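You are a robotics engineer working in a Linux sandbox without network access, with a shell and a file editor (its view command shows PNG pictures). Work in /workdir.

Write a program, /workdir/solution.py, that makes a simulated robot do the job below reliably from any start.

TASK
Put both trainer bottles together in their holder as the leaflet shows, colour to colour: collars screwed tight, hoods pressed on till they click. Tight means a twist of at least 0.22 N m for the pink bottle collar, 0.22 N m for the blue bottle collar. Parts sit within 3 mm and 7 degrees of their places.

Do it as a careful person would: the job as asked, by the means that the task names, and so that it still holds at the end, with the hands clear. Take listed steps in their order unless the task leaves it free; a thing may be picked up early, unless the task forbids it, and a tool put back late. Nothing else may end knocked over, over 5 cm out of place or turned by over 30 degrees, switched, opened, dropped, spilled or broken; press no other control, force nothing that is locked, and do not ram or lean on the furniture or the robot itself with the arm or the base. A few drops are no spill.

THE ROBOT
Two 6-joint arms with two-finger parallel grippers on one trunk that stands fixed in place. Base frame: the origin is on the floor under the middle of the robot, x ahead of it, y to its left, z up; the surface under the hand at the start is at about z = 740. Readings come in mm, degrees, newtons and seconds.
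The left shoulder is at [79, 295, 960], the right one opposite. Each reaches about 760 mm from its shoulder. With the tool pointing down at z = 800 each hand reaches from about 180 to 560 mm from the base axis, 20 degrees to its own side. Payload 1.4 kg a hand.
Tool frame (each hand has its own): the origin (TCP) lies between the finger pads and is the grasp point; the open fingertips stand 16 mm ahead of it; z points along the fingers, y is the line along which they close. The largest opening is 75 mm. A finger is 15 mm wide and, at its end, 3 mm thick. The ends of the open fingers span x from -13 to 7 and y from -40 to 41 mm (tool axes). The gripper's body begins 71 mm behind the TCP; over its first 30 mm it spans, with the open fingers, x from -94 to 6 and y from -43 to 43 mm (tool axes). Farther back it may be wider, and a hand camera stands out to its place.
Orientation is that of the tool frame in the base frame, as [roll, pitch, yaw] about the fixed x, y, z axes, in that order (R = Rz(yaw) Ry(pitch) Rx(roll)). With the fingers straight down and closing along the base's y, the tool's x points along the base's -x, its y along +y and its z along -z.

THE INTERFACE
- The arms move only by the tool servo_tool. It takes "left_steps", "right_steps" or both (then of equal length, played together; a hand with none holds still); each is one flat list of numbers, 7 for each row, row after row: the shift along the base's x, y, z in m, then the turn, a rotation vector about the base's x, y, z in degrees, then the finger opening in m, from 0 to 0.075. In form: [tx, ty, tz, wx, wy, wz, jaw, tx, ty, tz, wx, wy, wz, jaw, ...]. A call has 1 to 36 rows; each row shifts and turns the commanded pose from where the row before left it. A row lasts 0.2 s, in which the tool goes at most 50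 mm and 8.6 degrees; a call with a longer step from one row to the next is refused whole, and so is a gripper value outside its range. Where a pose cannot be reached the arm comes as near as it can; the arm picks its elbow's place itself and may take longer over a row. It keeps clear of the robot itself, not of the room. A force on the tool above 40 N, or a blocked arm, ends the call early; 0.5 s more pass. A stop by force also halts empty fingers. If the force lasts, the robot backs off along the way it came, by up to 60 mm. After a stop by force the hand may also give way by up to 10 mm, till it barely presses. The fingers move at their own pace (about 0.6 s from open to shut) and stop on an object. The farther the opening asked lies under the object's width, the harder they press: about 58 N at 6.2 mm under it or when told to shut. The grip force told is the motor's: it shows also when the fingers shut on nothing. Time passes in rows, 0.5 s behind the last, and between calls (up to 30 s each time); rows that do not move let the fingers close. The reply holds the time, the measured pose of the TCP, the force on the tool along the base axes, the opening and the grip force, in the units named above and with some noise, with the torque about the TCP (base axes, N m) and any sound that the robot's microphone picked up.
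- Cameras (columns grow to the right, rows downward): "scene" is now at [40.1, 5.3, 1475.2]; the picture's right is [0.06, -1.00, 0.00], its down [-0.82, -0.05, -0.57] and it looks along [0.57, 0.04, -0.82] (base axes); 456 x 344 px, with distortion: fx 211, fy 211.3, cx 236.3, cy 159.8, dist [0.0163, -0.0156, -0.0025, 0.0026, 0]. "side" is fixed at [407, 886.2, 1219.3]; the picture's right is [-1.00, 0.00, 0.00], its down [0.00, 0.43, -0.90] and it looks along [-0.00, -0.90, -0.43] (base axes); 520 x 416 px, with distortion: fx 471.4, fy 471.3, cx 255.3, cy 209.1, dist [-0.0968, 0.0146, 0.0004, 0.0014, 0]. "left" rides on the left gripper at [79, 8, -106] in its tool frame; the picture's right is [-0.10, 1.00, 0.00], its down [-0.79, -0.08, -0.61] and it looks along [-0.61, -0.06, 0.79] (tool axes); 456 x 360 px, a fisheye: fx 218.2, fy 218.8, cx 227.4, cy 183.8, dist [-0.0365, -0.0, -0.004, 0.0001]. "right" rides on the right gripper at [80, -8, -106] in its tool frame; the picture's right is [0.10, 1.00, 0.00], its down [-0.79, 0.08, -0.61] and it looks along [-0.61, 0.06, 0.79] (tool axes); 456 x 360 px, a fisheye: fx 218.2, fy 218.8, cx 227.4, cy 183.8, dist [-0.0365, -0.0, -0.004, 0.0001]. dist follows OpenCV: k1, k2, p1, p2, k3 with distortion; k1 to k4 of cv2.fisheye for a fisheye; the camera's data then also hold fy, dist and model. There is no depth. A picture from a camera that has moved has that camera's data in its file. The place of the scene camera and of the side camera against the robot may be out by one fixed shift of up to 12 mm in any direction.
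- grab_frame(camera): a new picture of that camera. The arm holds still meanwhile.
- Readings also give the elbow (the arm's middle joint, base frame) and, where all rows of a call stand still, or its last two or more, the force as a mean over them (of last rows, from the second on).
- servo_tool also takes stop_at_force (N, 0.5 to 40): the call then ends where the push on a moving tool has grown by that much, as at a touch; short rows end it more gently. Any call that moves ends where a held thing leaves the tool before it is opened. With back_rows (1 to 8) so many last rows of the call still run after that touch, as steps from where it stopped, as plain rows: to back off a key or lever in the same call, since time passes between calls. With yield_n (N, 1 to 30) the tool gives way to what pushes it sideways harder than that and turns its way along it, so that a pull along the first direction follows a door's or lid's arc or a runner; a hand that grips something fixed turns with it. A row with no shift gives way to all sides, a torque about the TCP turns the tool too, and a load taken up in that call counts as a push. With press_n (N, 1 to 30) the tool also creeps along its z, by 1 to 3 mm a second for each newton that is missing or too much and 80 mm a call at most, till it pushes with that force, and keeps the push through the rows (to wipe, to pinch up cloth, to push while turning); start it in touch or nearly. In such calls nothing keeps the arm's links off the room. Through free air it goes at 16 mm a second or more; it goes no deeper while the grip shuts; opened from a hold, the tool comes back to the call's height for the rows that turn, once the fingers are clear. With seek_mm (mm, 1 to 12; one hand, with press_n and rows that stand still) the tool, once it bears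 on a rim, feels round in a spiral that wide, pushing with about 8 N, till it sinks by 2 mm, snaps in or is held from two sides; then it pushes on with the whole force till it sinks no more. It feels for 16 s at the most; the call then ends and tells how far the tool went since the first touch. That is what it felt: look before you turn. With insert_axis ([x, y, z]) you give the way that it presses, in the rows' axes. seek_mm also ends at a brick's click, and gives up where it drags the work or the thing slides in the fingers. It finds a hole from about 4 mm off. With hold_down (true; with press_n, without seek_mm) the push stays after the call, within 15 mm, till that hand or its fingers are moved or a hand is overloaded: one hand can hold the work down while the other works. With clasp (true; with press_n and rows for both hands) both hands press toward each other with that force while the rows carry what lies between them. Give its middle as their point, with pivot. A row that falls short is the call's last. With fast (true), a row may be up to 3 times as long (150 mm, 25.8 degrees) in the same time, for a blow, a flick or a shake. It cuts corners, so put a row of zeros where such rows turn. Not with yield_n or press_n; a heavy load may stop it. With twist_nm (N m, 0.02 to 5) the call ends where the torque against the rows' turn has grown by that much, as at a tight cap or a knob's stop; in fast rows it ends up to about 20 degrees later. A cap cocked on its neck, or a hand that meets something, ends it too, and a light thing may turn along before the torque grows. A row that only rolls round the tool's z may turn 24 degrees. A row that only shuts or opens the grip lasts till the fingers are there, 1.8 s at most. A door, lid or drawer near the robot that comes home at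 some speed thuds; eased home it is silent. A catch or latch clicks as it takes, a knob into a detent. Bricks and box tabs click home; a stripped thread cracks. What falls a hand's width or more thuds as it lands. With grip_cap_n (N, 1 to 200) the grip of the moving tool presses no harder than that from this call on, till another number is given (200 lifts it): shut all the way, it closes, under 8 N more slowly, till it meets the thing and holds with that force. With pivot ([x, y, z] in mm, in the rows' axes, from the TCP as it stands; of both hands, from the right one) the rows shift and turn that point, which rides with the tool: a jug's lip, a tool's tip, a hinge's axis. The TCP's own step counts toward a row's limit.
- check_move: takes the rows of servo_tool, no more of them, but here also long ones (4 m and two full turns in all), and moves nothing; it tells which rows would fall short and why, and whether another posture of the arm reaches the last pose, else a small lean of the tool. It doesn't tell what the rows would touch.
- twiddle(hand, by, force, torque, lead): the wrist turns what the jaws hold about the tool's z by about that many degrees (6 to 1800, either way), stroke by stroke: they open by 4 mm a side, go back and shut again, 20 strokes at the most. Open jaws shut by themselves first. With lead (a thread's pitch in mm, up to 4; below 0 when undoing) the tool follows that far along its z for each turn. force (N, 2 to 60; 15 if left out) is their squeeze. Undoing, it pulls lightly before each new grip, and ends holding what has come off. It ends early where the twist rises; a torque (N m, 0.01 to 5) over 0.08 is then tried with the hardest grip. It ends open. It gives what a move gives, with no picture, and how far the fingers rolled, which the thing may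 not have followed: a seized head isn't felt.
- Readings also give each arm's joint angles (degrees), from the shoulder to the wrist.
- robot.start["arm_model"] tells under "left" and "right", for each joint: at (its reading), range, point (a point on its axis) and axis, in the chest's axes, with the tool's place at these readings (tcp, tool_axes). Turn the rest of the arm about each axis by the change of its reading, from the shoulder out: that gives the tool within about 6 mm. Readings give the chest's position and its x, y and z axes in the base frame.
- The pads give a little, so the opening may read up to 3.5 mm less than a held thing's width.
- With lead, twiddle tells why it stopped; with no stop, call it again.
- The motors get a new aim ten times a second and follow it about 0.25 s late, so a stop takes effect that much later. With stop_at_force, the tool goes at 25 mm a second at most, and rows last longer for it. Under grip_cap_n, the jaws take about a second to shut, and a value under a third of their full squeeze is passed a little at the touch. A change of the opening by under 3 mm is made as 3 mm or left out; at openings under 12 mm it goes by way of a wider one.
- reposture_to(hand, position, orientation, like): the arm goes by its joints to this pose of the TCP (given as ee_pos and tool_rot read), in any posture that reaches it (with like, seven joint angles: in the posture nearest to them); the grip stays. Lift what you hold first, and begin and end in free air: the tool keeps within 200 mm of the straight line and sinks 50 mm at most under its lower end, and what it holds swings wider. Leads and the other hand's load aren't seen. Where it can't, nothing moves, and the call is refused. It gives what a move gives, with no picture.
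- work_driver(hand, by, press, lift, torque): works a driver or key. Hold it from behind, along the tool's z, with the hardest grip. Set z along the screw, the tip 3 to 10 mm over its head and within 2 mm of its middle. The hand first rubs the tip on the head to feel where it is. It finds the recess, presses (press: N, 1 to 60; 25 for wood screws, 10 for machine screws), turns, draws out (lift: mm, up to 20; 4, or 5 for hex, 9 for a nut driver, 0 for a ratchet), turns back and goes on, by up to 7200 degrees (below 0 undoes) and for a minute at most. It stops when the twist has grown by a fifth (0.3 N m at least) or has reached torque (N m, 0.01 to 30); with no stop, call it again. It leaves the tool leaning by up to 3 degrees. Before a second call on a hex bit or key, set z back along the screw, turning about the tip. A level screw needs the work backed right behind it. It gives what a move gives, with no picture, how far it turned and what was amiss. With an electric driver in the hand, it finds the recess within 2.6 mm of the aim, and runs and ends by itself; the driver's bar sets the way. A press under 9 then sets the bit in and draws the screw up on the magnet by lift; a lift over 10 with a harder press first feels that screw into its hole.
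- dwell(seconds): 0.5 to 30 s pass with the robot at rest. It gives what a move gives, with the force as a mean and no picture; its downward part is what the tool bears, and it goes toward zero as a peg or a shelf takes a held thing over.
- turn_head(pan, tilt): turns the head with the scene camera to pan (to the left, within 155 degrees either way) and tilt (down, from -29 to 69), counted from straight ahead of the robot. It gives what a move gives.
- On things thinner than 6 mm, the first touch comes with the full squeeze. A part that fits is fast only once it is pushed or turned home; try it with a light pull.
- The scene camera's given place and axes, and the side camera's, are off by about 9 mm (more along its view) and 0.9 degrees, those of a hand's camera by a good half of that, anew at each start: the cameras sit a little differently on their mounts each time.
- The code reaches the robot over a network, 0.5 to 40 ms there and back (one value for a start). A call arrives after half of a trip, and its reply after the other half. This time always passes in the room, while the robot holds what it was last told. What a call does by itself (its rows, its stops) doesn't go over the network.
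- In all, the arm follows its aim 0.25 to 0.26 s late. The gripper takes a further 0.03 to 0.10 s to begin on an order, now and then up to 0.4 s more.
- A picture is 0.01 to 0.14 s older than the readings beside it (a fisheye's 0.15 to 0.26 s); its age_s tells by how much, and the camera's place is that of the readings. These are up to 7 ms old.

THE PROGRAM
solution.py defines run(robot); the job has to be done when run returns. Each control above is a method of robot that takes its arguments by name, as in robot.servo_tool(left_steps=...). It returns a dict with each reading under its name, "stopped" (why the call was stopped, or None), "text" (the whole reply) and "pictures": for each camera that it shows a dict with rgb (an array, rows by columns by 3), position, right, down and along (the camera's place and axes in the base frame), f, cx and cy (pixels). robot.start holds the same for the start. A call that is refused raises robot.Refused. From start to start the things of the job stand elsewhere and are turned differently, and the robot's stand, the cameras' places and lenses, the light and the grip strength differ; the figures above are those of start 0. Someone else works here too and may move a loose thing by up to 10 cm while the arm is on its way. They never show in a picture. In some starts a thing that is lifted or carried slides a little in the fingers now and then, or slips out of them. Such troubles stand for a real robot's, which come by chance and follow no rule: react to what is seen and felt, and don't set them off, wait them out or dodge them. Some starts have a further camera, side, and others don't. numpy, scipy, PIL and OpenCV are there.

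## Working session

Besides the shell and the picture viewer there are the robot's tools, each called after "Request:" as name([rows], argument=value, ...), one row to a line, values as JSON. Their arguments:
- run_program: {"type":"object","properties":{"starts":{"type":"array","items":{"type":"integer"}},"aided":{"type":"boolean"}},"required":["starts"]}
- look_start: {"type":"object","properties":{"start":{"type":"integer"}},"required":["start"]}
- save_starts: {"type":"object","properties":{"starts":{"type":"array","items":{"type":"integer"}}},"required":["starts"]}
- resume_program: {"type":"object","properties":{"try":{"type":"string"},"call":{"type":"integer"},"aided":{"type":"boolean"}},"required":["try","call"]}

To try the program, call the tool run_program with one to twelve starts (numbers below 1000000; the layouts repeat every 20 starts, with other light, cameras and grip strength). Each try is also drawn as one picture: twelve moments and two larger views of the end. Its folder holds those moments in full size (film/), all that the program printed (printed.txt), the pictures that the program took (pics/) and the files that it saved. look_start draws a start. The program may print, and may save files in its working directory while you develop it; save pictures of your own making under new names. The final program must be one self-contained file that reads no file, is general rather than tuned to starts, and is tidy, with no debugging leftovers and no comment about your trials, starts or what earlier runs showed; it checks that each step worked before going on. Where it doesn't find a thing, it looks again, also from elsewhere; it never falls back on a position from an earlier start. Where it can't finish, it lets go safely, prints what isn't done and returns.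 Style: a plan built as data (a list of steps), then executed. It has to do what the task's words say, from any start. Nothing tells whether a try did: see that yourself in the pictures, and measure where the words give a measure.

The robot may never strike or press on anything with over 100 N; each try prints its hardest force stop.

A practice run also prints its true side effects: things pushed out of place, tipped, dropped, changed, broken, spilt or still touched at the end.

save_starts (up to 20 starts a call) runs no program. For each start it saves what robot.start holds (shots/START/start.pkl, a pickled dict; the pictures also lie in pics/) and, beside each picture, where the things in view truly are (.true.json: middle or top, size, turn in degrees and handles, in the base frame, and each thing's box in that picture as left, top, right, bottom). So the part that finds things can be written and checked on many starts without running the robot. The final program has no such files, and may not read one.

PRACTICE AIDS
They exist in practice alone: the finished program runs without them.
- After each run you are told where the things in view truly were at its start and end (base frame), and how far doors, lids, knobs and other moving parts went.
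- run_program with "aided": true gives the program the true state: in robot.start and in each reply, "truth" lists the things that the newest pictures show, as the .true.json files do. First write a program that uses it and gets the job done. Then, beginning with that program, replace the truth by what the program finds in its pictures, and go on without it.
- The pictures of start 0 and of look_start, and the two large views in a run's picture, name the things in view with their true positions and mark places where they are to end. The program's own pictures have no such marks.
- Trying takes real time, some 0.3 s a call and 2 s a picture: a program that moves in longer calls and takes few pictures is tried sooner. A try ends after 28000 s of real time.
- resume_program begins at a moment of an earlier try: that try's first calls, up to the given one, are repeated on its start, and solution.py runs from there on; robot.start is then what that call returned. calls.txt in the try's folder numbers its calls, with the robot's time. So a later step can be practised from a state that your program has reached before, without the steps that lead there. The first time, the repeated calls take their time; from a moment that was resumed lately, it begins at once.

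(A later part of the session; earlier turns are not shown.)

```bash
cd /workdir; cat src/e_planner.py
```

```text
# ---------------------------------------------------------------- keeping clear

PLATFORM_EDGE, PLATFORM_TOP, MAST = 172., 865., (-30., 50.)
CLEAR, LINK_MARGIN, NEAREST_WRIST, OWN_ARM = 14., 10., 70., 53.
JOINT_SWEEP, EASY_ELBOW = np.array([1, 1, 1, .6, .5, .3]), np.radians(34.)
TILTS = (0, 10, 20, 30, 38, 46, 54, 62, 70)
SIDE_GRIPS = ((-50, 18), (-56, 14), (-62, 8), (-68, 2))
SIDE_APPROACH, SIDE_DEPTH, SHORT_STROKES = 50., 3., (5, 10, 20)
START_PUSH, SCREW_PUSH, WRING_PUSH, EXTRA_PUSH = 9., 18., 27., 8.
REST_POSTURE = np.array([25., 0., 100., 60., 0., 0.])


@dataclass(frozen=True)
class Handling:
    """How a kind of part is taken and put on; heights in mm."""
    grasp: float      # of the pinch over the part's foot
    width: float      # of the part between the fingers
    force: float      # of the grip, N
    lift: float       # till it is free of what it stood on
    seat: float       # of its foot over the bottle's, when it is home
    clear: float      # over the seat, where it is free to move sideways
    mouth: float      # over the seat, where it has to be in line
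    drop: float       # over the seat, where it is let go
    rest: float       # over the seat, the most at which it counts as on
    rim: float        # over the seat, of what it has to meet


HANDLING = dict(
    bottle=Handling(grasp=74, width=53, force=20, lift=55, seat=0, clear=20, mouth=20, drop=2, rest=8, rim=20),
    ring=Handling(grasp=3, width=52, force=15, lift=65, seat=90, clear=22, mouth=22, drop=5, rest=12, rim=22),
    straw=Handling(grasp=97, width=14.5, force=12, lift=65, seat=26.6, clear=86, mouth=6, drop=0, rest=3, rim=86),
    teat=Handling(grasp=33, width=11, force=7, lift=45, seat=114.2, clear=10, mouth=6, drop=1, rest=4, rim=8),
    collar=Handling(grasp=13, width=51.5, force=20, lift=45, seat=96.2, clear=58, mouth=21, drop=4, rest=11, rim=20),
    hood=Handling(grasp=14, width=51.5, force=15, lift=45, seat=115.2, clear=39, mouth=7, drop=0, rest=4.5, rim=8),
)


class Stuck(Exception):
    """A step did not work out."""


def gripper_balls(jaw):
    """Balls (x, y, z, radius) that cover a gripper and its camera, in the tool frame."""
    balls = [(x, y, -78, 19) for x in (-76, -44, -12) for y in (-26, 0, 26)]
    balls += [(-44, 0, -105, 33), (-44, 0, -138, 35), (82, 0, -112, 18), (50, 0, -110, 8), (15, 0, -110, 8)]
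    for z, side in itertools.product((14, 7, -2, -12, -24, -36, -49, -62), (1, -1)):
        half, back = np.interp(z, *FINGER_THICKNESS) / 2, np.interp(z, *FINGER_BACK) - 12 * (z < -55)
        for x in np.linspace(FINGER_FRONT - half, back + min(half, 5), int((FINGER_FRONT - back) / 14) + 2):
            balls.append((x, side * (jaw / 2 + half), z, half))
    return np.array(balls)


def part_balls(part):
    """Small balls round a part, in its own frame."""
    shape, angle = part.shape, np.linspace(0, 2 * np.pi, 10, endpoint=False)
    balls = [np.c_[r * np.cos(angle), r * np.sin(angle), z + 0 * angle, 2 + 0 * angle]
             for r, z in shape.corners[cv2.convexHull(shape.corners.astype(np.float32), returnPoints=False)[:, 0]]]
    if shape.handle is not None:
        balls += [[(flip * r, 0, z, 6)] for r, z in shape.handle for flip in (1, -1)]
    return np.concatenate(balls)


def placed(pose, balls):
    return np.c_[pose.apply(balls[:, :3]), balls[:, 3]]


def load_balls(world, arm):
    return [placed(part.place, part_balls(part)) for part in world.known() if part.arm is arm]


def link_balls(arm, q):
    _, points, axes = forward(arm.hand, q + arm.bend(q))
    kink = points[2] + rz(q[0]) @ ry(q[1] + q[2]) @ [FOREARM[0], 0, 40]
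    line = np.linspace(0, 1, 5)[:, None]
    centres = np.r_[points[1] + line * (points[2] - points[1]), kink + line * (points[3] - kink),
                    [points[4], points[4] - 60 * axes[4]]]
    return np.c_[centres + arm.x[Arm.FOOT], np.r_[[48] * 5, [42] * 5, 40, 42]]


def arm_balls(arm, q, body):
    """Balls round a whole arm, as the other arm has to respect them."""
    return np.r_[placed(arm.tool(q), body), link_balls(arm, q) + [0, 0, 0, LINK_MARGIN]]


def gap(a, b):
    return (cdist(a[:, :3], b[:, :3]) - a[:, 3:] - b[:, 3]).min()


def gap_to_line(balls, a, b):
    along = np.clip((balls[:, :3] - a) @ (b - a) / norm(b - a) ** 2, 0, 1)
    return (norm(balls[:, :3] - a - along[:, None] * (b - a)) - balls[:, 3]).min()


def columns(part):
    """Upright cylinders (x, y, radius, top) that cover a part."""
    pose, shape = part.pose, part.shape
    if pose.lean > 15:
        balls = placed(pose, part_balls(part))
        return [(x, y, 12, z + r) for x, y, z, r in balls]
    found = [(*pose.p[:2], shape.radius, pose.p[2] + dict(straw=88, teat=20).get(part.kind, shape.top)),
             (*pose.p[:2], 8, pose.p[2] + shape.top)]
    if shape.handle is not None:
        found += [(*pose.apply(np.array([flip * r, 0, 0]))[:2], 6, pose.p[2] + z)
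                  for r, z in ((32, 7), (41, 6), (50, -4)) for flip in (1, -1)]
    return found


class Space:
    """Measures the room round an arm; without are parts that it may touch, others are the other arm's postures."""

    def __init__(self, world, hand, jaw, without=(), others=None, loaded=True):
        self.arm, other = world.arms[hand], world.arms[OTHER[hand]]
        self.body = gripper_balls(jaw)
        self.load = load_balls(world, self.arm) if loaded else []
        standing_parts = [p for p in world.known() if not p.arm and p not in without]
        self.columns = np.array([c for p in standing_parts for c in columns(p)] + [(0, 0, 0, 0)]
                                + [stand for part, stand in world.stands.items() if part not in without])
        self.trays, self.back = list(world.trays.values()), world.back
        other_body = np.concatenate([gripper_balls(other.jaw)] + load_balls(world, other))
        postures = [other.q] if others is None else others
        self.other = np.concatenate([arm_balls(other, q, other_body) for q in postures] + [np.zeros((1, 4))])

    def to_things(self, balls):
        aside = norm(balls[:, None, :2] - self.columns[:, :2]) - self.columns[:, 2]
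        above = balls[:, 2:3] - self.columns[:, 3]
        gaps = np.hypot(np.maximum(aside, 0), np.maximum(above, 0)) + np.minimum(np.maximum(aside, above), 0)
        return (gaps.min(1) - balls[:, 3]).min()

    def to_rims(self, balls):
        on_trays = np.array([tray.local(balls[:, :3]) for tray in self.trays]).reshape(-1, len(balls), 3)
        aside, above = abs((abs(on_trays[..., :2]) - TRAY_HALF).max(2)) - 2, on_trays[..., 2] - TRAY_RIM
        return (np.hypot(np.maximum(aside, 0), np.maximum(above, 0)) - balls[:, 3]).min(initial=np.inf)

    def to_robot(self, q):
        """The least distance of the hand and the wrist from the robot's trunk and from their own upper arm."""
        tool, points, _ = forward(self.arm.hand, q)
        wrist = link_balls(self.arm, q)[-2:]
        x, y, z, r = np.r_[placed(self.arm.tool(q), self.body), wrist].T
        return min((np.maximum(x - PLATFORM_EDGE, z - PLATFORM_TOP) - r).min() - 8,
                   (np.hypot(x - MAST[0], y) - r).min() - MAST[1],
                   (wrist[0, :3] - shoulder(self.arm.hand)) @ rz(q[0])[:, 0] - NEAREST_WRIST,
                   gap_to_line(placed(tool, self.body), points[1], points[2]) - OWN_ARM)

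    def clearance(self, q):
        """The least distance of the hand and its load from anything, less a margin for what is known roughly."""
        tool = self.arm.tool(q)
        hand, links = placed(tool, self.body), link_balls(self.arm, q)
        x, _, z, r = np.r_[hand, links[-2:]].T
        gaps = [min((z - r - TABLE - TRAY - np.clip(r, 0, TRAY_RIM)).min(), self.to_rims(hand)) + CLEAR / 2,
                (np.maximum(.82 * (self.back - x) + .57 * (z - TABLE), z - 1020) - r).min() + CLEAR, self.to_robot(q)]
        hand = np.concatenate([hand] + [placed(tool, balls) for balls in self.load])
        return min(*gaps, self.to_things(hand), gap(np.r_[hand, links + [0, 0, 0, LINK_MARGIN]], self.other) - 10)

    def comfort(self, poses, push=0.):
        """Over 0 where the arm can take all the poses and push in the first, up to 1 where it has plenty of room."""
        postures = [self.arm.joints_for(pose) for pose in poses]
        room = min(joint_room(q) for q in postures)
        if room < 2:
            return -1.
        elbow, free = min(q[2] for q in postures) - JOINT_LOW[2], min(map(self.clearance, postures))
        if push:
            command = self.arm.pushing(postures[0], push, EXTRA_PUSH)
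            room, free = min(room, joint_room(command) + 1), min(free, self.to_robot(command) + 8)
        return min((room - 2) / 14, (elbow / EASY_ELBOW) ** 2, (free - 3) / CLEAR, 1)

    def route(self, goal):
        """Postures on a free way to the goal: grows a tree of free stretches from each end till the two meet."""
        start, rng = self.arm.q, np.random.default_rng(0)
        ends = [(q, self.clearance(q) - 2) for q in (start, goal)]

        def length(way):
            return sum(np.degrees(norm((b - a) * JOINT_SWEEP)) for a, b in zip(way, way[1:]))

        def clear(q):
            return self.clearance(q) >= min(CLEAR, *(room + .5 * length([q, end]) for end, room in ends))

        def free(a, b):
            steps = np.linspace(0, 1, int(length([a, b]) / 2) + 3)[1:-1]
            return all(clear(a + t * (b - a)) for t in rng.permutation(steps))

        def detours(q):
            tool, outward = self.arm.tool(q), rz(q[0])[:, 0]
            for up, back in ((35, 0), (70, 0), (70, 60), (120, 40)):
                yield self.arm.joints_for(tool.moved(up * UP - back * outward))
            yield np.r_[q[0], rest_posture(self.arm.hand)[1:]]
            while True:
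                yield q + np.radians(rng.normal([0, -8, 0, -5, 0, 0], [14, 14, 18, 20, 18, 25]) * rng.uniform(.3, 1.6))

        def tidy(way):
            for i, j in itertools.combinations(range(len(way)), 2):
                if j > i + 1 and free(way[i], way[j]):
                    return tidy(way[:i + 1] + way[j:])
            return way

        if free(start, goal):
            return [start, goal]
        trees = [[start]], [[goal]]
        for vias in itertools.islice(zip(detours(start), detours(goal)), 250):
            for via in vias:
                if joint_room(via) > 2 and clear(via):
                    joined = [next((branch for branch in sorted(tree, key=lambda b: length(b + [via]))[:4]
                                    if free(branch[-1], via)), None) for tree in trees]
                    if all(joined):
                        return tidy(joined[0] + [via] + joined[1][::-1])
                    for tree, branch in zip(trees, joined):
                        tree += [branch + [via]] if branch else []
        raise Stuck(f"no free way for the {self.arm.hand} arm")


def rest_posture(hand):
    return np.radians(REST_POSTURE * [SIDE[hand], 1, 1, 1, 1, 1])


def bearing(hand, point):
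    """Degrees from straight ahead to the point, as seen from the arm's shoulder."""
    return np.degrees(azimuth(point - shoulder(hand)))


def heading(tool):
    """Degrees from straight ahead to the side of a tool that is away from its camera."""
    return np.degrees(np.arctan2(-tool.R[0, 1], tool.R[1, 1]))


def upright(point, degrees=0.):
    return Pose(rz(np.radians(degrees)), point)


def levelled(pose):
    return Pose(rz(pose.yaw), pose.p) if pose.lean < 15 else pose


def opening(part):
    return HANDLING[part.kind].width + 17


def grip_on(kind, yaw, tilt):
    """The tool's pose in the frame of a part that it grips."""
    R = pointing(yaw, tilt)
    return Pose(R, UP * HANDLING[kind].grasp - R @ PINCH)


def ease(space, tool, rises, push=0.):
    """How well a pose of the tool, and those above it, suit the arm."""
    turn = abs(wrap(heading(tool) - bearing(space.arm.hand, tool.p), 360))
    comfort = space.comfort([tool.moved(UP * rise) for rise in rises], push) if turn < 125 else -1
    return np.sqrt(comfort) - (turn / 200) ** 2 if comfort > .07 else -np.inf


@dataclass
class Way:
    """How a hand works at a seat: its pose in the part's frame, the part's turn, and how much farther that can go."""
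    merit: float
    hand: str
    grip: Pose
    spin: float
    stroke: int

    def tool(self, foot, turned=0.):
        return upright(foot, self.spin - turned) @ self.grip


def plan_put(world, hand, part, grip):
    """The best way to have a part at its seat with a given grip; a collar needs room for a stroke."""
    how, seat = HANDLING[part.kind], world.seat(part)
    below = [p for p in world.stack(part.colour) if p.kind != "ring" or part.kind == "collar"]
    space = Space(world, hand, opening(part), without=[part, *below], others=[], loaded=False)
    spins = bearing(hand, seat.p) - heading(grip) + np.arange(120, -121, -10.)
    if part.kind == "ring":
        spins = np.degrees(seat.yaw) + np.array([0, 180])
    push = SCREW_PUSH * (part.kind == "collar")
    merits = [ease(space, upright(seat.p, spin) @ grip, (0, 25, how.clear + 20), push) for spin in spins]
    ways = []
    for k, (merit, spin) in enumerate(zip(merits, spins)):
        stroke = 10 * len(list(itertools.takewhile(np.isfinite, merits[k + 1:k + 16]))) * (part.kind == "collar")
        if part.kind == "collar":
            merit = merit / 2 + stroke / 110 if stroke >= 30 else -np.inf
        ways.append(Way(merit, hand, grip, spin, stroke))
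    return max(ways, key=lambda way: way.merit)


def plan_strokes(world, collar):
    """The best way for either hand to turn a collar in long strokes; of equal ones, the more upright."""
    ways = [(plan_put(world, hand, collar, grip_on("collar", 0, tilt)), tilt) for tilt in TILTS for hand in SIDE]
    way, _ = max(ways, key=lambda option: option[0].merit - option[1] / 220)
    if way.merit == -np.inf:
        raise Stuck(f"no way to get at the {collar}")
    return way


def lift_of(world, part):
    """How far a part has to rise to be free."""
    how = HANDLING[part.kind]
    return 10 + (max(how.lift, how.clear + 10) if norm((part.pose.p - world.seat(part).p)[:2]) < 20 else how.lift)


def plan_take(world, part, tried):
    """The hand, tilt and grip that suit the part's place and its seat best, rather not a hand and tilt tried before."""
    start, options = levelled(part.pose), []
    below = [p for p in world.known() if p.fitted and norm((p.pose.p - start.p)[:2]) < 20]
    rises = (0, 25, lift_of(world, part))
    for hand in sorted(SIDE, key=lambda hand: -SIDE[hand] * start.p[1]):
        space = Space(world, hand, opening(part), without=[part, *below], others=[])
        for tilt in TILTS:
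            liking = -(abs(tilt - (0 if part.kind == "collar" else 15)) / 60) ** 1.5 - .3 * tried.count((hand, tilt))
            if part.kind == "ring":
                choices = [([side + skewed], (skewed / 100) ** 2) for side in (0, 180) for skewed in range(-50, 51, 10)]
            else:
                choices = [(range(-180, 180, 10), 0)]
            for yaws, cost in choices:
                merit, yaw = max((ease(space, start @ grip_on(part.kind, yaw, tilt), rises), yaw) for yaw in yaws)
                if merit > -np.inf:
                    grip = grip_on(part.kind, yaw, tilt)
                    options.append((merit + liking - cost + plan_put(world, hand, part, grip).merit, (hand, tilt, grip)))
        merit, best = max(options, key=lambda option: option[0], default=(-np.inf, None))
        if merit > 1.2 + .8 * (part.kind == "collar"):
            break
    if merit == -np.inf:
        raise Stuck(f"no way to carry the {part}")
    return best


def plan_tightening(world, collar):
    """The ways for one hand to hold the bottle, with a handle between its fingers, and the other to turn the collar."""
    feet, options = (world.parts[collar.colour, "bottle"].pose.p, world.seat(collar).p), []
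    body = gripper_balls(62)

    def reachable(space, foot, grip, way_in, push):
        found = {}
        for spin in range(175, -180, -5):
            tool = upright(foot, spin) @ grip
            comfort = space.comfort([tool, tool.moved(way_in(tool))], push)
            if comfort > 0:
                q = space.arm.joints_for(tool)
                postures = [q, space.arm.pushing(q, push, EXTRA_PUSH)] if push else [q]
                found[spin] = comfort, np.concatenate([arm_balls(space.arm, q, body) for q in postures])
        return found

    for holder, turner in OTHER.items():
        holding, turning = (Space(world, hand, opening(collar), world.stack(collar.colour), [])
                            for hand in (holder, turner))
        grips = [grip_on("collar", 0, tilt) for tilt in (0, 15, 30, 40, 48, 55, 62)]
        turns = [(grip, reachable(turning, feet[1], grip, lambda tool: 40 * UP, WRING_PUSH)) for grip in grips]
        for tilt, lower in SIDE_GRIPS:
            hold = grip_on("bottle", 0, tilt)
            hold = hold.moved(SIDE_DEPTH * unit(hold.R[:, 2] * [1, 1, 0]) - lower * UP)
            holds = reachable(holding, feet[0], hold, lambda tool: -SIDE_APPROACH * tool.R[:, 2], 0)
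            for (spin, (comfort, held)), (grip, turned) in itertools.product(holds.items(), turns):
                merits = {k: min(comfort, other, (gap(held, balls) - 6) / 20) for k, (other, balls) in turned.items()}
                for first, stroke in itertools.product(merits, SHORT_STROKES):
                    least = min(merits.get(first - k, 0) for k in range(-5, stroke + 6, 5))
                    if least > 0:
                        merit = least * (stroke + 10)
                        options.append((Way(merit, holder, hold, spin, 0), Way(merit, turner, grip, first, stroke)))
    if not options:
        raise Stuck(f"no room for both hands at the {collar}")
    return max(options, key=lambda ways: ways[0].merit)


def plan_view(world, hand, point, across, others, without):
    """A posture from which the hand's camera sees a point from near and low, at right angles to a heading if given."""
    arm, space, options = world.arms[hand], Space(world, hand, OPEN, without=(), others=others), []
    sight, back_to_tool = Space(world, hand, OPEN, without=without, others=[]), arm.mount().p
    for heading, dip, distance, aside in itertools.product(range(-180, 180, 12), (20, 30, 42, 55), (220, 250, 280, 320, 370), (0, -25, 25)):
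        square = 1 if across is None else abs(np.sin(np.radians(heading - across)))
        options.append((square * np.cos(np.radians(dip)) * (210 / distance) ** .7 - abs(aside) / 400, heading, dip, distance, aside))
    for _, heading, dip, distance, aside in sorted(options, reverse=True):
        ray, R = rz(np.radians(heading)) @ ry(np.radians(dip))[:, 0], pointing(heading + aside, 56 - dip)
        q = arm.joints_for(Pose(R, point - distance * ray - R @ back_to_tool))
        if joint_room(q) > 5 and space.clearance(q) > CLEAR:
            line = np.c_[point - np.linspace(45, distance, 12)[:, None] * ray, np.full(12, 12.)]
            if sight.to_things(line) > 0:
                return q
    return None
```

```bash
cd /workdir; cat src/f_rig.py
```

```text
# ---------------------------------------------------------------- moving and looking

SURVEY = [(330, 330, 960, 0, 5), (300, 430, 955, -35, 25), (440, 400, 950, -75, 5),
          (420, 230, 955, -45, 35), (400, 135, 950, -10, 15), (330, 190, 960, 45, 20)]
SEARCH_SHIFTS = [(10., 0., 10.), (70., 20., 15.), (-30., 50., 10.)]
ROW_SHIFT, ROW_TURN, ROW_ELBOW, CALL_ROWS = 45., np.radians(8.), np.radians(4.), 36
MOST_LAG = np.repeat([np.radians(2.5), 5.], 3)


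def between(a, b, count):
    """So many poses in even steps from a to b, without a."""
    gap = a.gap(b)
    return [a.nudged(gap * (k + 1) / count) for k in range(count)]


class Rig:
    """The robot with what it knows: sends rows to the arms and feeds their pictures to the world."""

    def __init__(self, robot):
        self.robot, self.world = robot, World(robot.start)
        self.arms = self.world.arms
        self.aim = {hand: read_pose(robot.start, hand) for hand in SIDE}
        self.jaw = dict.fromkeys(SIDE, OPEN)
        self.reading, self.way_out, self.taken_from, self.heard = {}, {}, {}, ""
        self.tried = {part: [] for part in self.world.parts.values()}
        self.shifts = itertools.cycle(np.array(SEARCH_SHIFTS))
        self.note(robot.start)

    def note(self, reply):
        self.reading = {**self.reading, **reply}
        self.heard += str(reply.get("heard") or "")
        for hand, arm in self.arms.items():
            arm.q, arm.jaw = read_joints(self.reading, hand), self.reading[hand + "_gripper_width"]
            exact = inverse(hand, read_pose(self.reading, hand))
            if exact is not None and abs(exact - arm.q).max() < .003:
                arm.q = exact

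    def send(self, paths, rest=1, **options):
        """Plays each hand's poses (as the motors read them), then rests some rows; tells why it stopped, if it did."""
        lines = {hand: [self.aim[hand]] for hand in paths}
        for hand, line in lines.items():
            for pose in paths[hand]:
                gap = line[-1].gap(pose)
                line += between(line[-1], pose, int(max(norm(gap[3:]) / ROW_SHIFT, norm(gap[:3]) / ROW_TURN)) + 1)
        count = max(len(line) for line in lines.values()) - 1 + rest
        for first in range(0, count, CALL_ROWS):
            last = min(count, first + CALL_ROWS)
            stretches = {hand: (line + line[-1:] * count)[first:last + 1] for hand, line in lines.items()}
            reply = self.robot.servo_tool(**{hand + "_steps": self.rows(hand, stretches[hand]) for hand in paths},
                                          **options)
            self.note(reply)
            for hand, stretch in stretches.items():
                self.aim[hand] = self.reached(hand, stretch) if reply["stopped"] else stretch[-1]
            if reply["stopped"]:
                return reply["stopped"]
            if "out of reach" in reply["text"] and [hand for hand in paths if self.astray(hand, reply["text"])]:
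                return "out of reach"
        return None

    def rows(self, hand, poses):
        steps = [a.gap(b) for a, b in zip(poses, poses[1:])]
        return np.round([[*step[3:] / 1000, *np.degrees(step[:3]), self.jaw[hand] / 1000] for step in steps],
                        7).ravel().tolist()

    def reached(self, hand, poses):
        """A stop leaves the command on the rows' line, as far along as the tool got."""
        here = read_pose(self.reading, hand)
        return min(poses[:1] + [p for a, b in zip(poses, poses[1:]) for p in between(a, b, 8)], key=here.apart)

    def astray(self, hand, text=""):
        """Tells whether a free hand is farther from its aim than it can lag; if so, the aim is taken from the hand.

        Where the text says that only its turn fell short, the robot has given up that turn and kept the position.
        """
        here, aim = read_pose(self.reading, hand), self.aim[hand]
        if f"{hand} hand out of reach" in text and "short by 0.0 mm" in text and norm(here.p - aim.p) < 25:
            self.aim[hand] = Pose(here.R, aim.p)
            return False
        lost = here.apart(aim) > 13 and not (text and self.reading[hand + "_contact_force"][2] > 8)
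        if lost:
            self.aim[hand] = here
        return lost

    def sweep(self, hand, way):
        """Poses for the rows along a way of postures, gentle at both ends."""
        fine = np.concatenate([np.linspace(a, b, 16, endpoint=False) for a, b in zip(way, way[1:])] + [way[-1:]])
        poses = [forward(hand, q)[0] for q in fine]
        gaps = np.array([a.gap(b) for a, b in zip(poses, poses[1:])])
        effort = np.max([norm(gaps[:, 3:]) / 40, norm(gaps[:, :3]) / np.radians(7.3),
                         abs(np.diff(fine, axis=0)).max(1) / np.radians(7)], 0)
        along = np.r_[0, np.cumsum(effort + 1e-9)]
        shares = np.r_[.45, np.ones(int(along[-1])), .6, .25].cumsum()
        marks = shares / shares[-1] * along[-1]
        return [forward(hand, np.array([np.interp(m, along, joint) for joint in fine.T]))[0] for m in marks]

    def postures(self, hand, pose):
        q = self.arms[hand].joints_for(pose)
        if joint_room(q) < -4:
            raise Stuck(f"out of the {hand} arm's reach")
        return q

    def withdraw(self, hand):
        """Takes a hand that is close to its work back the way it came."""
        if hand in self.way_out:
            self.glide(hand, self.way_out.pop(hand), pace=15)

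    def travel(self, hand, goal):
        """Takes the arm to a posture by a free way, if need be after clearing the other arm away."""
        self.withdraw(hand)
        jaw, other = max(self.arms[hand].jaw, self.jaw[hand]), OTHER[hand]
        try:
            space = Space(self.world, hand, jaw)
            if space.clearance(goal) < min(5, Space(self.world, hand, jaw, others=[]).clearance(goal)):
                raise Stuck("the other arm is in the way")
            way = space.route(goal)
        except Stuck:
            self.withdraw(other)
            self.follow(other, Space(self.world, other, OPEN).route(rest_posture(other)))
            way = Space(self.world, hand, jaw).route(goal)
        if norm(goal - way[0]) > .02:
            self.follow(hand, way)

    def follow(self, hand, way):
        stopped = self.send({hand: self.sweep(hand, way)})
        self.astray(hand)
        if stopped or norm(read_pose(self.reading, hand).p - forward(hand, way[-1])[0].p) > 25:
            raise Stuck(f"the {hand} arm did not get through: {stopped}")

    def lag(self, hand):
        """By how much the command has to lie beyond the tool, as far as that will last."""
        return .85 * np.clip(read_pose(self.reading, hand).gap(self.aim[hand]), -MOST_LAG, MOST_LAG)

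    def glide(self, hand, *goals, pace=20., **options):
        """Moves the tool straight through true poses, pace mm a row, allowing for the arm's present lag."""
        line, lag, q = [self.aim[hand]], self.lag(hand), self.arms[hand].q
        for goal in goals:
            q, last = self.postures(hand, goal), q
            target = forward(hand, q)[0].nudged(lag)
            rows = max(norm(target.p - line[-1].p) / pace, abs(q[2] - last[2]) / ROW_ELBOW)
            line += between(line[-1], target, int(rows) + 1)
        return self.send({hand: line[1:]}, **options)

    def sink(self, hand, goal):
        """Lowers the tool to a pose in short stages, till it is there or has twice been held up."""
        arm, stalls = self.arms[hand], 0
        while stalls < 2 and (above := arm.tool().p[2] - goal.p[2]) > 1.5:
            stage = [goal.moved(UP * height) for height in (above, max(above - 9, 0))]
            self.glide(hand, *stage, pace=3, stop_at_force=6)
            stalls += arm.tool().p[2] - goal.p[2] > above - 2.5

    def bear(self, hand, stretches, push, **options):
        """Moves a hand that grips its work through stretches of true poses, one a row, and pushes down (N, at most).

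        After each stretch it corrects the push by what it feels, and yields why it was stopped, if it was.
        """
        arm, lag, more = self.arms[hand], self.lag(hand), 0.
        for stretch in stretches:
            rows = [forward(hand, arm.pushing(self.postures(hand, pose), push, more))[0].nudged(lag) for pose in stretch]
            yield self.send({hand: rows}, **options)
            more = np.clip(more + .6 * (push - self.reading[hand + "_contact_force"][2]), -5, EXTRA_PUSH)

    def relax(self, hand):
        """Takes the strain out of an arm, so that it doesn't spring when the fingers open."""
        for _ in range(3):
            here = read_pose(self.reading, hand)
            strain = here.apart(self.aim[hand])
            self.send({hand: between(self.aim[hand], here, 2)})
            if strain < 25:
                break

    def fingers(self, hand, jaw, force=None):
        self.jaw[hand] = jaw
        if self.send({hand: []}, rest=3, **({"grip_cap_n": force} if force else {})):
            self.send({hand: []}, rest=3)

    def shoot(self, hand):
        arm = self.arms[hand]
        return Shot(arm, self.robot.grab_frame(camera=hand)["pictures"][hand]["rgb"], arm.q, arm.jaw)

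    def look(self, hand):
        return self.world.observe(self.shoot(hand))

    def tour(self, shift):
        """Pictures of the table from several sides, each hand over its own half."""
        shots = []
        for x, y, z, yaw, tilt in SURVEY:
            goals = {}
            for hand, side in SIDE.items():
                place = (np.array([x, y, z + 100 * bool(load_balls(self.world, self.arms[hand]))]) + shift) * [1, side, 1]
                goal = inverse(hand, Pose(pointing(side * yaw, tilt), place))
                goals[hand] = goal if joint_room(goal) > 0 else self.arms[hand].q
            for hand in goals if self.world.known() and not shots else ():
                self.travel(hand, goals[hand])
            self.send({hand: self.sweep(hand, [self.arms[hand].q, goal]) for hand, goal in goals.items()})
            shots += [self.shoot(hand) for hand in SIDE]
        return shots

    def survey(self):
        """Looks the table over, calibrates the arms and finds the parts."""
        world, shots = self.world, self.tour(np.zeros(3))
        world.calibrate(shots)
        world.find(shots, list(world.parts.values()), standing, 8)
        for shot in shots:
            world.observe(shot)
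        for kind in ("straw", "teat"):
            world.sort_by_colour(kind)
        world.note_fixtures()

    def search(self):
        """Looks the table over again, each time from other places."""
        self.world.recheck(self.tour(next(self.shifts)))
```

```bash
cd /workdir; cat src/g_skills.py
```

```text
# ---------------------------------------------------------------- the job

IN_GRIP = np.r_[np.radians([1., 2., 1.5]), 1.3, .6, 1.3]
PITCH, RESISTANCE, TWIST = 3., .19, .38
TWIST_GRIP, PUSH_GRIP, HOLDS = 60, 36, (16, 21, 26, 32, 40)
PUSH_STEP, MOST_PUSH = 4., 33.
MISSES = [(0, 0, 0), (0, 0, 0), (1.2, 0, 0), (-.6, 1, 0), (-.6, -1, 0), (0, 0, 0)]


class Worker(Rig):
    """The steps of the job and the moves that they are made of."""

    def watch(self, hands, *parts):
        """The best support for one of the parts in the hands' pictures; full if they can't show any."""
        return max((seen[part] for seen in map(self.look, hands) for part in parts if part in seen), default=1.)

    def offset(self, part):
        return part.pose.p - self.world.seat(part).p

    def squeezing(self, hand, width):
        return abs(self.arms[hand].jaw - width) < 5 and self.reading[hand + "_grip_force"] > 2

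    def post(self, way, part):
        """Sets the other hand where its camera sees the seat and it is out of the way."""
        world, how, seat = self.world, HANDLING[part.kind], self.world.seat(part).p
        tools = [way.tool(seat + UP * rise) for rise in np.linspace(0, how.clear + 20, 6)]
        tools += [way.tool(seat + UP * rise, turned) for turned in range(way.stroke, 0, -20) for rise in (0, 40)]
        visits = [self.postures(way.hand, tool) for tool in tools] + [self.arms[way.hand].q]
        stack, hand = [world.parts[part.colour, "well"], *world.stack(part.colour)], OTHER[way.hand]
        post = plan_view(world, hand, seat + UP * how.rim, heading(way.tool(seat, way.stroke / 2)), visits, stack)
        self.withdraw(hand)
        self.jaw[hand] = OPEN
        self.travel(hand, rest_posture(hand) if post is None else post)

    def still_there(self, hand, part):
        """Tells whether the hand's camera shows a standing part (or its stack) at its place, or a little beside it."""
        if part.fitted:
            return self.watch([hand], *self.world.stack(part.colour)) > SURE
        self.world.loosen([part], spread(1, 2, 2, 1))
        return (self.watch([hand], part) > SEEN
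                or self.world.refit([self.shoot(hand)], part, [levelled(part.pose)], spread(1, 8, 6, 2), SEEN))

    def approach(self, hand, part, grip, way_in):
        """Brings the tool to a pose in a part's frame by sight, along the way in, or round the part if it is at it."""
        arm, stops = self.arms[hand], 0

        def goal(share):
            return (levelled(part.pose) @ grip).moved(share * way_in)

        start, end = (wrap(heading(tool) - bearing(hand, part.pose.p), 360) for tool in (arm.tool(), goal(0)))
        angles = np.radians(np.linspace(start - end, 0, int(abs(end - start) / 7.7) + 2))
        swing = [goal(0).turned(rz(angle), part.pose.p).moved(3 * UP) for angle in angles]
        if hand in self.way_out and arm.tool().apart(swing[0]) < 12:
            self.glide(hand, *swing, pace=ROW_SHIFT)
        else:
            self.travel(hand, self.postures(hand, goal(1)))
            if not self.still_there(hand, part):
                raise Stuck(f"the {part} is not where it was")
            self.way_out[hand] = goal(1)
            self.glide(hand, goal(.5))
            if not self.still_there(hand, part):
                raise Stuck(f"the {part} is not where it was")
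            stops += bool(self.glide(hand, goal(0), pace=10, stop_at_force=10))
        self.way_out[hand] = goal(1)
        self.look(hand)
        for _ in range(3):
            if stops < 2 and norm(arm.tool().p - goal(0).p) > 1.5:
                stops += bool(self.glide(hand, goal(0), stop_at_force=10))
        if norm(arm.tool().p - goal(0).p) > 6:
            raise Stuck(f"the {hand} hand does not get to the {part}")

    def shut(self, hand, part, force):
        """Shuts the fingers on a part, higher up if they meet something wider."""
        width = HANDLING[part.kind].width
        for _ in range(3):
            if part.kind in SOFT:
                self.fingers(hand, width + 5, 200)
                self.fingers(hand, width - 3)
            else:
                self.fingers(hand, 0, force)
            if self.squeezing(hand, width):
                return
            wider = self.arms[hand].jaw > width
            self.fingers(hand, opening(part))
            if not wider:
                break
            self.glide(hand, self.arms[hand].tool().moved(2 * UP))
        raise Stuck(f"the fingers did not get the {part}")

    def grasp(self, hand, part, grip, rise, force):
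        """Gets a part between the fingers; from then on it goes with the hand."""
        arm = self.arms[hand]
        self.jaw[hand] = opening(part)
        self.approach(hand, part, grip, rise * UP)
        self.shut(hand, part, force)
        place = arm.tool().inverse() @ part.pose
        place.p -= (place.apply(UP * HANDLING[part.kind].grasp)[1]) * np.array([0, 1, 0])
        self.world.put(part, place, IN_GRIP, arm)

    def release(self, part, pose, deviations):
        hand = part.arm.hand
        self.fingers(hand, opening(part))
        self.world.put(part, pose, deviations)
        self.way_out[hand] = self.arms[hand].tool().moved(UP * (part.shape.top - HANDLING[part.kind].grasp + 30))

    def holding(self, part):
        """Tells by the fingers and by sight whether a part is still in the hand, and how it sits there."""
        hand, how = part.arm.hand, HANDLING[part.kind]
        if not self.squeezing(hand, how.width):
            return False
        self.world.loosen([part], IN_GRIP)
        if self.watch([hand], part) > SURE:
            return True
        tool = part.arm.tool()
        guesses = [part.pose.turned(expm(tool.R[:, 1] * np.radians(swing)), tool.apply(PINCH)).moved(-slid * UP)
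                   for swing in (0, -12, 12, -25, 25) for slid in (0, 5, 10)]
        shots = [self.shoot(either) for either in SIDE]
        return (self.world.refit(shots, part, guesses, spread(5, 5, 4, 4), SURE)
                or self.world.refit(shots, part, guesses[:1], spread(3, 3, 2, 2), SEEN))

    def check_hold(self, part):
        if not self.holding(part):
            raise Stuck(f"the {part} has left the hand")

    def hand_pose(self, part, height):
        """The tool pose that holds the part upright at a height over its seat."""
        seat, pose = self.world.seat(part), part.pose
        yaw = pose.yaw + (wrap(seat.yaw - pose.yaw, np.pi) if part.kind == "ring" else 0)
        return Pose(rz(yaw), seat.p + UP * height) @ part.place.inverse()

    def bring(self, part, height):
        """Moves a held part to a height over its seat and looks at it from both hands."""
        hand = part.arm.hand
        self.glide(hand, self.hand_pose(part, height), pace=10)
        if self.watch([hand, OTHER[hand]], part) < SURE:
            self.check_hold(part)

    def line_up(self, part, height, tolerance):
        for _ in range(3):
            self.bring(part, height)
            if norm(self.offset(part)[:2]) < tolerance and self.offset(part)[2] > height - 3 and part.pose.lean < 2:
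                break

    def take(self, part):
        hand, tilt, grip = plan_take(self.world, part, self.tried[part])
        self.withdraw(hand)
        self.grasp(hand, part, grip, lift_of(self.world, part), HANDLING[part.kind].force)
        self.tried[part].append((hand, tilt))
        self.withdraw(hand)
        self.check_hold(part)

    def carry(self, part):
        """Takes a held part to above its seat and makes sure that the seat is there."""
        world, hand = self.world, part.arm.hand
        way = plan_put(world, hand, part, part.place.inverse())
        if way.merit == -np.inf:
            self.put_back(part)
            raise Stuck(f"no way to the seat of the {part} with this grip")
        self.post(way, part)
        world.unsettle()
        host = [world.parts[part.colour, "well"], *world.stack(part.colour)][-1]
        seen = [self.look(OTHER[hand])]
        self.travel(hand, self.postures(hand, way.tool(world.seat(part).p + UP * (HANDLING[part.kind].clear + 20))))
        self.check_hold(part)
        seen.append(self.look(hand))
        if max((s[host] for s in seen if host in s), default=1) < SEEN:
            raise Stuck(f"the {host} is not where it was")
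        return way

    def put_on(self, part):
        """Lines a held part up over its seat and lowers it; where it catches, it is lifted and aimed anew."""
        how, hand = HANDLING[part.kind], part.arm.hand
        self.way_out[hand] = self.hand_pose(part, how.clear + 20)
        if how.clear > how.mouth + 10:
            self.line_up(part, how.clear + 5, 3)
        self.bring(part, how.mouth + 12)
        for miss in MISSES:
            self.line_up(part, how.mouth + 4, 1.4)
            self.sink(hand, self.hand_pose(part, how.drop).moved(miss))
            self.world.loosen([part], IN_GRIP)
            self.world.unsettle()
            self.watch(SIDE, part)
            if self.offset(part)[2] < how.rest:
                return
        raise Stuck(f"the {part} does not go on")

    def put_back(self, part):
        """Sets a held part down where it was taken from, or else where it is."""
        arm, rise = part.arm, HANDLING[part.kind].lift + 10
        goal = self.taken_from[part] @ part.place.inverse()
        try:
            self.travel(arm.hand, self.postures(arm.hand, goal.moved(UP * rise)))
        except Stuck:
            goal = arm.tool().moved(UP * (self.taken_from[part].p - part.pose.p))
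        with suppress(Stuck):
            self.sink(arm.hand, goal)
        self.release(part, part.pose, spread(3, 3, 2, 2))

    def fit(self, part):
        """Step: puts a part on its seat; a collar is started on its thread and a hood is pressed till it clicks."""
        if not part.arm:
            self.taken_from[part] = levelled(part.pose)
            self.take(part)
        way = self.carry(part)
        self.heard = ""
        self.put_on(part)
        if part.kind == "hood":
            self.press(part)
        part.fitted, hand, seat = True, way.hand, self.world.seat(part).p
        if part.kind == "collar":
            return self.twist(part, way.stroke, START_PUSH)
        self.release(part, Pose(part.pose.R, np.r_[part.pose.p[:2], seat[2]]), spread(3, 3, 1.5, 2))
        self.withdraw(hand)
        support, offset = self.watch(SIDE, part), self.offset(part)
        if part.kind != "hood" and (support < SEEN or norm(offset[:2]) > 2.6 or offset[2] > 3.5 or part.pose.lean > 6):
            part.fitted = False
            raise Stuck(f"the {part} does not sit right")

    def press(self, hood):
        """Pushes a held hood down till it clicks. The soft wrist would slide it aside, which each step makes up for."""
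        arm, hand = hood.arm, hood.arm.hand
        self.fingers(hand, 0, PUSH_GRIP)
        q = self.postures(hand, self.hand_pose(hood, self.offset(hood)[2]))
        unseen = arm.give() * arm.torques(q)
        step = forward(hand, q)[0].gap(forward(hand, arm.pushing(q, PUSH_STEP))[0])
        for _ in range(14):
            push = self.reading[hand + "_contact_force"][2]
            if "snap" in self.heard or push > MOST_PUSH or self.offset(hood)[2] < -6:
                break
            aside = read_pose(self.reading, hand).gap(forward(hand, q - push * unseen)[0]) * [1, 1, 1, 1, 1, 0]
            self.send({hand: between(self.aim[hand], self.aim[hand].nudged(step + .8 * aside), 2)}, rest=2)
        self.relax(hand)
        self.world.unsettle()
        if "snap" not in self.heard:
            raise Stuck(f"the {hood} has not clicked")

    def spiral(self, collar, degrees, pace):
        """The tool's poses for turning a held collar clockwise down its thread."""
        height, axis = self.offset(collar)[2], self.world.seat(collar).p
        start, angles = self.hand_pose(collar, height), np.linspace(0, degrees, int(degrees / pace) + 2)
        return [start.turned(rz(-np.radians(a)), axis).moved(-UP * np.clip(height, 0, PITCH * a / 360)) for a in angles]

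    def let_collar_go(self, collar):
        pose = upright(self.world.seat(collar).p + UP * max(self.offset(collar)[2], 0))
        self.relax(collar.arm.hand)
        self.release(collar, pose, spread(.5, 1, .5, 1.2))
        self.world.unsettle(2)

    def twist(self, collar, degrees, push):
        """Turns a held collar and lets it go; the push keeps the bottle from turning while the thread runs freely."""
        path = self.spiral(collar, degrees, 7.7)
        stretches = [path[:2]] + [path[k:k + 7] for k in range(2, len(path), 7)]
        for stopped in self.bear(collar.arm.hand, stretches, push, twist_nm=.3):
            if stopped:
                break
        self.let_collar_go(collar)

    def grasp_collar(self, collar, way, turned=0.):
        grip = levelled(collar.pose).inverse() @ way.tool(collar.pose.p, turned)
        self.grasp(way.hand, collar, grip, 45, TWIST_GRIP)

    def handles(self, colour, hand):
        """The direction of a ring's handles in degrees, by sight; if they hardly show, a hand looks from elsewhere."""
        world, ring = self.world, self.world.parts[colour, "ring"]
        for attempt, least in enumerate((SURE, SURE, SEEN)):
            if attempt:
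                seat, stack = world.seat(ring).p, [world.parts[colour, "well"], *world.stack(colour)]
                sight = np.degrees(azimuth(seat - self.arms[hand].camera().p))
                post = plan_view(world, hand, seat - 20 * UP, sight, None, stack)
                self.travel(hand, rest_posture(hand) if post is None else post)
            shots = [self.shoot(either) for either in SIDE]
            for shot in shots:
                world.observe(shot, [part for part in world.known() if part is not ring])
            guesses = [upright(world.seat(ring).p, degrees) for degrees in range(0, 180, 6)]
            if world.refit(shots, ring, guesses, spread(1, 6, 1.5, 1.5), least):
                for shot in shots:
                    world.observe(shot, [ring])
                return np.degrees(ring.pose.yaw)
        raise Stuck(f"the handles of the {ring} don't show")

    def screw_down(self, collar):
        """Step: screws a collar down till the bottle turns along with it."""
        way = plan_strokes(self.world, collar)
        self.post(way, collar)
        before = self.handles(collar.colour, way.hand)
        for _ in range(int(1400 / way.stroke)):
            self.grasp_collar(collar, way)
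            self.twist(collar, way.stroke, SCREW_PUSH)
            after = self.handles(collar.colour, way.hand)
            if (before - after + 15) % 180 - 15 > .7 * way.stroke and self.offset(collar)[2] < 2:
                return
            before = after
        if self.offset(collar)[2] > 2:
            raise Stuck(f"the {collar} does not go down its thread")

    def turn_bottle(self, collar, direction, tolerance):
        """Turns a bottle by its collar, always the tightening way, till the handles point in a direction (degrees)."""
        way = plan_strokes(self.world, collar)
        for stroke in range(12):
            error = (self.handles(collar.colour, way.hand) - direction + tolerance) % 180 - tolerance
            if error < tolerance:
                return
            if not stroke:
                self.post(way, collar)
            turn = min(error, way.stroke)
            self.grasp_collar(collar, way, (way.stroke - turn) / 2)
            self.twist(collar, turn, 2)
        raise Stuck(f"the {collar.colour} bottle does not turn as it should")

    def torque(self, hand, axis):
        """The twist on a hand about an upright line, N m."""
        lever = (self.arms[hand].tool().p - axis) / 1000
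        return self.reading[hand + "_wrist_torque"][2] + np.cross(lever, self.reading[hand + "_contact_force"])[2]

    def tighten(self, collar):
        """Step: one hand holds the bottle while the other one tightens its collar."""
        world, bottle = self.world, self.world.parts[collar.colour, "bottle"]
        hold, way = plan_tightening(world, collar)
        self.turn_bottle(collar, hold.spin, 10)
        for hand in SIDE:
            self.withdraw(hand)
            self.jaw[hand] = opening(collar)
        self.travel(way.hand, self.postures(way.hand, way.tool(collar.pose.p + 45 * UP)))
        tool = hold.tool(bottle.pose.p)
        grip = levelled(bottle.pose).inverse() @ tool
        bound = 0
        for _ in range(8 + 120 // way.stroke):
            self.approach(hold.hand, bottle, grip, -SIDE_APPROACH * tool.R[:, 2])
            self.grasp_collar(collar, way)
            tight, binds = self.wring(collar, way, WRING_PUSH + 3 * min(bound, 1))
            self.fingers(hold.hand, opening(bottle))
            self.let_collar_go(collar)
            bound += binds
            if tight and (not binds or bound > 2):
                self.withdraw(way.hand)
                return self.withdraw(hold.hand)
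        raise Stuck(f"the {collar} does not get tight")

    def wring(self, collar, way, push):
        """Bears down on a held collar, takes the bottle with the other hand and turns by one stroke at most.

        The thread runs freely only under a firm push and a light hold, so the hold grows only when the bottle slips.
        Tells whether the full twist is felt, and whether the thread binds: a collar that is home turns back easily.
        """
        holder, axis = OTHER[way.hand], self.world.seat(collar).p
        start, angle = self.hand_pose(collar, self.offset(collar)[2]), 0.
        steps = self.bear(way.hand, iter(lambda: [start.turned(rz(-np.radians(angle)), axis)], None), push, rest=3)

        def turn(*shifts):
            """Turns by each of so many degrees; the twist that the two hands then feel."""
            nonlocal angle
            for shift in shifts:
                angle += shift
                next(steps)
            return (self.torque(way.hand, axis) - self.torque(holder, axis)) / 2

        turn(0, 0)
        self.shut(holder, self.world.parts[collar.colour, "bottle"], HOLDS[0])
        self.world.unsettle()
        while turn(3) < RESISTANCE:
            if angle > way.stroke:
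                return False, False
        binds = turn(-3.5, -3.5) < -RESISTANCE or turn(-3) < -RESISTANCE
        holds, twist, end = iter(HOLDS[1:]), turn(3), angle + 15
        while twist < TWIST and angle < end:
            before, twist = twist, turn(1 if twist > RESISTANCE else 2)
            if before > RESISTANCE and twist < min(before + .04, TWIST):
                self.fingers(holder, 0, next(holds, HOLDS[-1]))
        return twist >= TWIST, binds

    def align(self, ring):
        """Step: turns a bottle till its handles lie along the holder."""
        collar = self.world.parts[ring.colour, "collar"]
        self.turn_bottle(collar, np.degrees(self.world.seat(ring).yaw), 2.5)

    def check(self, hood):
        """Step: makes sure that a finished bottle still wears its hood and has its handles along the holder."""
        collar = self.world.parts[hood.colour, "collar"]
        self.post(plan_strokes(self.world, collar), collar)
        self.world.unsettle()
        if self.watch(SIDE, hood) < SEEN:
            raise Stuck(f"the {hood} is not on its bottle")
        self.turn_bottle(collar, np.degrees(self.world.seat(hood).yaw), 4)

    def recover(self):
        """After a mishap: keeps what is safely in a hand, lets go of the rest, and looks where things are."""
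        for part in self.world.known():
            if part.arm and part.fitted:
                self.let_collar_go(part)
            elif part.arm and not self.squeezing(part.arm.hand, HANDLING[part.kind].width):
                self.fingers(part.arm.hand, OPEN)
                part.place = part.arm = None
        for hand, arm in self.arms.items():
            if not load_balls(self.world, arm) and self.jaw[hand] == 0 and arm.jaw > 5:
                self.fingers(hand, min(OPEN, arm.jaw + 15))
        for hand in SIDE:
            self.withdraw(hand)
        self.search()

    def finish(self):
        """Sets down whatever is still in a hand and takes both hands clear."""
        for part in self.world.known():
            if part.arm:
                self.put_back(part)
        for hand in SIDE:
            self.withdraw(hand)
        for hand in SIDE:
            self.travel(hand, rest_posture(hand))


PLAN = ([("fit", colour, kind) for kind in ("bottle", "ring", "straw", "teat") for colour in COLOURS]
        + [(action, colour, kind) for colour in COLOURS
           for action, kind in (("fit", "collar"), ("screw_down", "collar"), ("tighten", "collar"), ("align", "ring"))]
        + [(action, colour, "hood") for action in ("fit", "check") for colour in COLOURS])
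TRIES = 5


def execute(worker, plan, done):
    """Works through the plan. A step that fails is tried again, and so is one whose part has come off."""
    parts, failures = worker.world.parts, dict.fromkeys(plan, 0)
    while len(done) < len(plan) and max(failures.values()) < TRIES:
        step = action, colour, kind = next(step for step in plan if step not in done)
        try:
            if failures[step]:
                worker.recover()
                done -= {other for other in done if not parts[other[1:]].fitted}
                if step != next(other for other in plan if other not in done):
                    continue
            for part in (parts[colour, kind], parts["pink", "well"], parts["blue", "well"]):
                if part.place is None:
                    raise Stuck(f"the {part} has not been found")
            getattr(worker, action)(parts[colour, kind])
            done.add(step)
        except Exception as trouble:
            failures[step] += 1
            print(f"{action} {colour} {kind}: {trouble}")


def run(robot):
    worker, done = Worker(robot), set()
    for phase in (worker.survey, lambda: execute(worker, PLAN, done), worker.finish):
        try:
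            phase()
        except Exception as trouble:
            print(f"Held up: {trouble}")
    left = [" ".join(step).replace("_", " ") for step in PLAN if step not in done]
    print("Not done: " + ", ".join(left) if left else "Both bottles are put together.")
```

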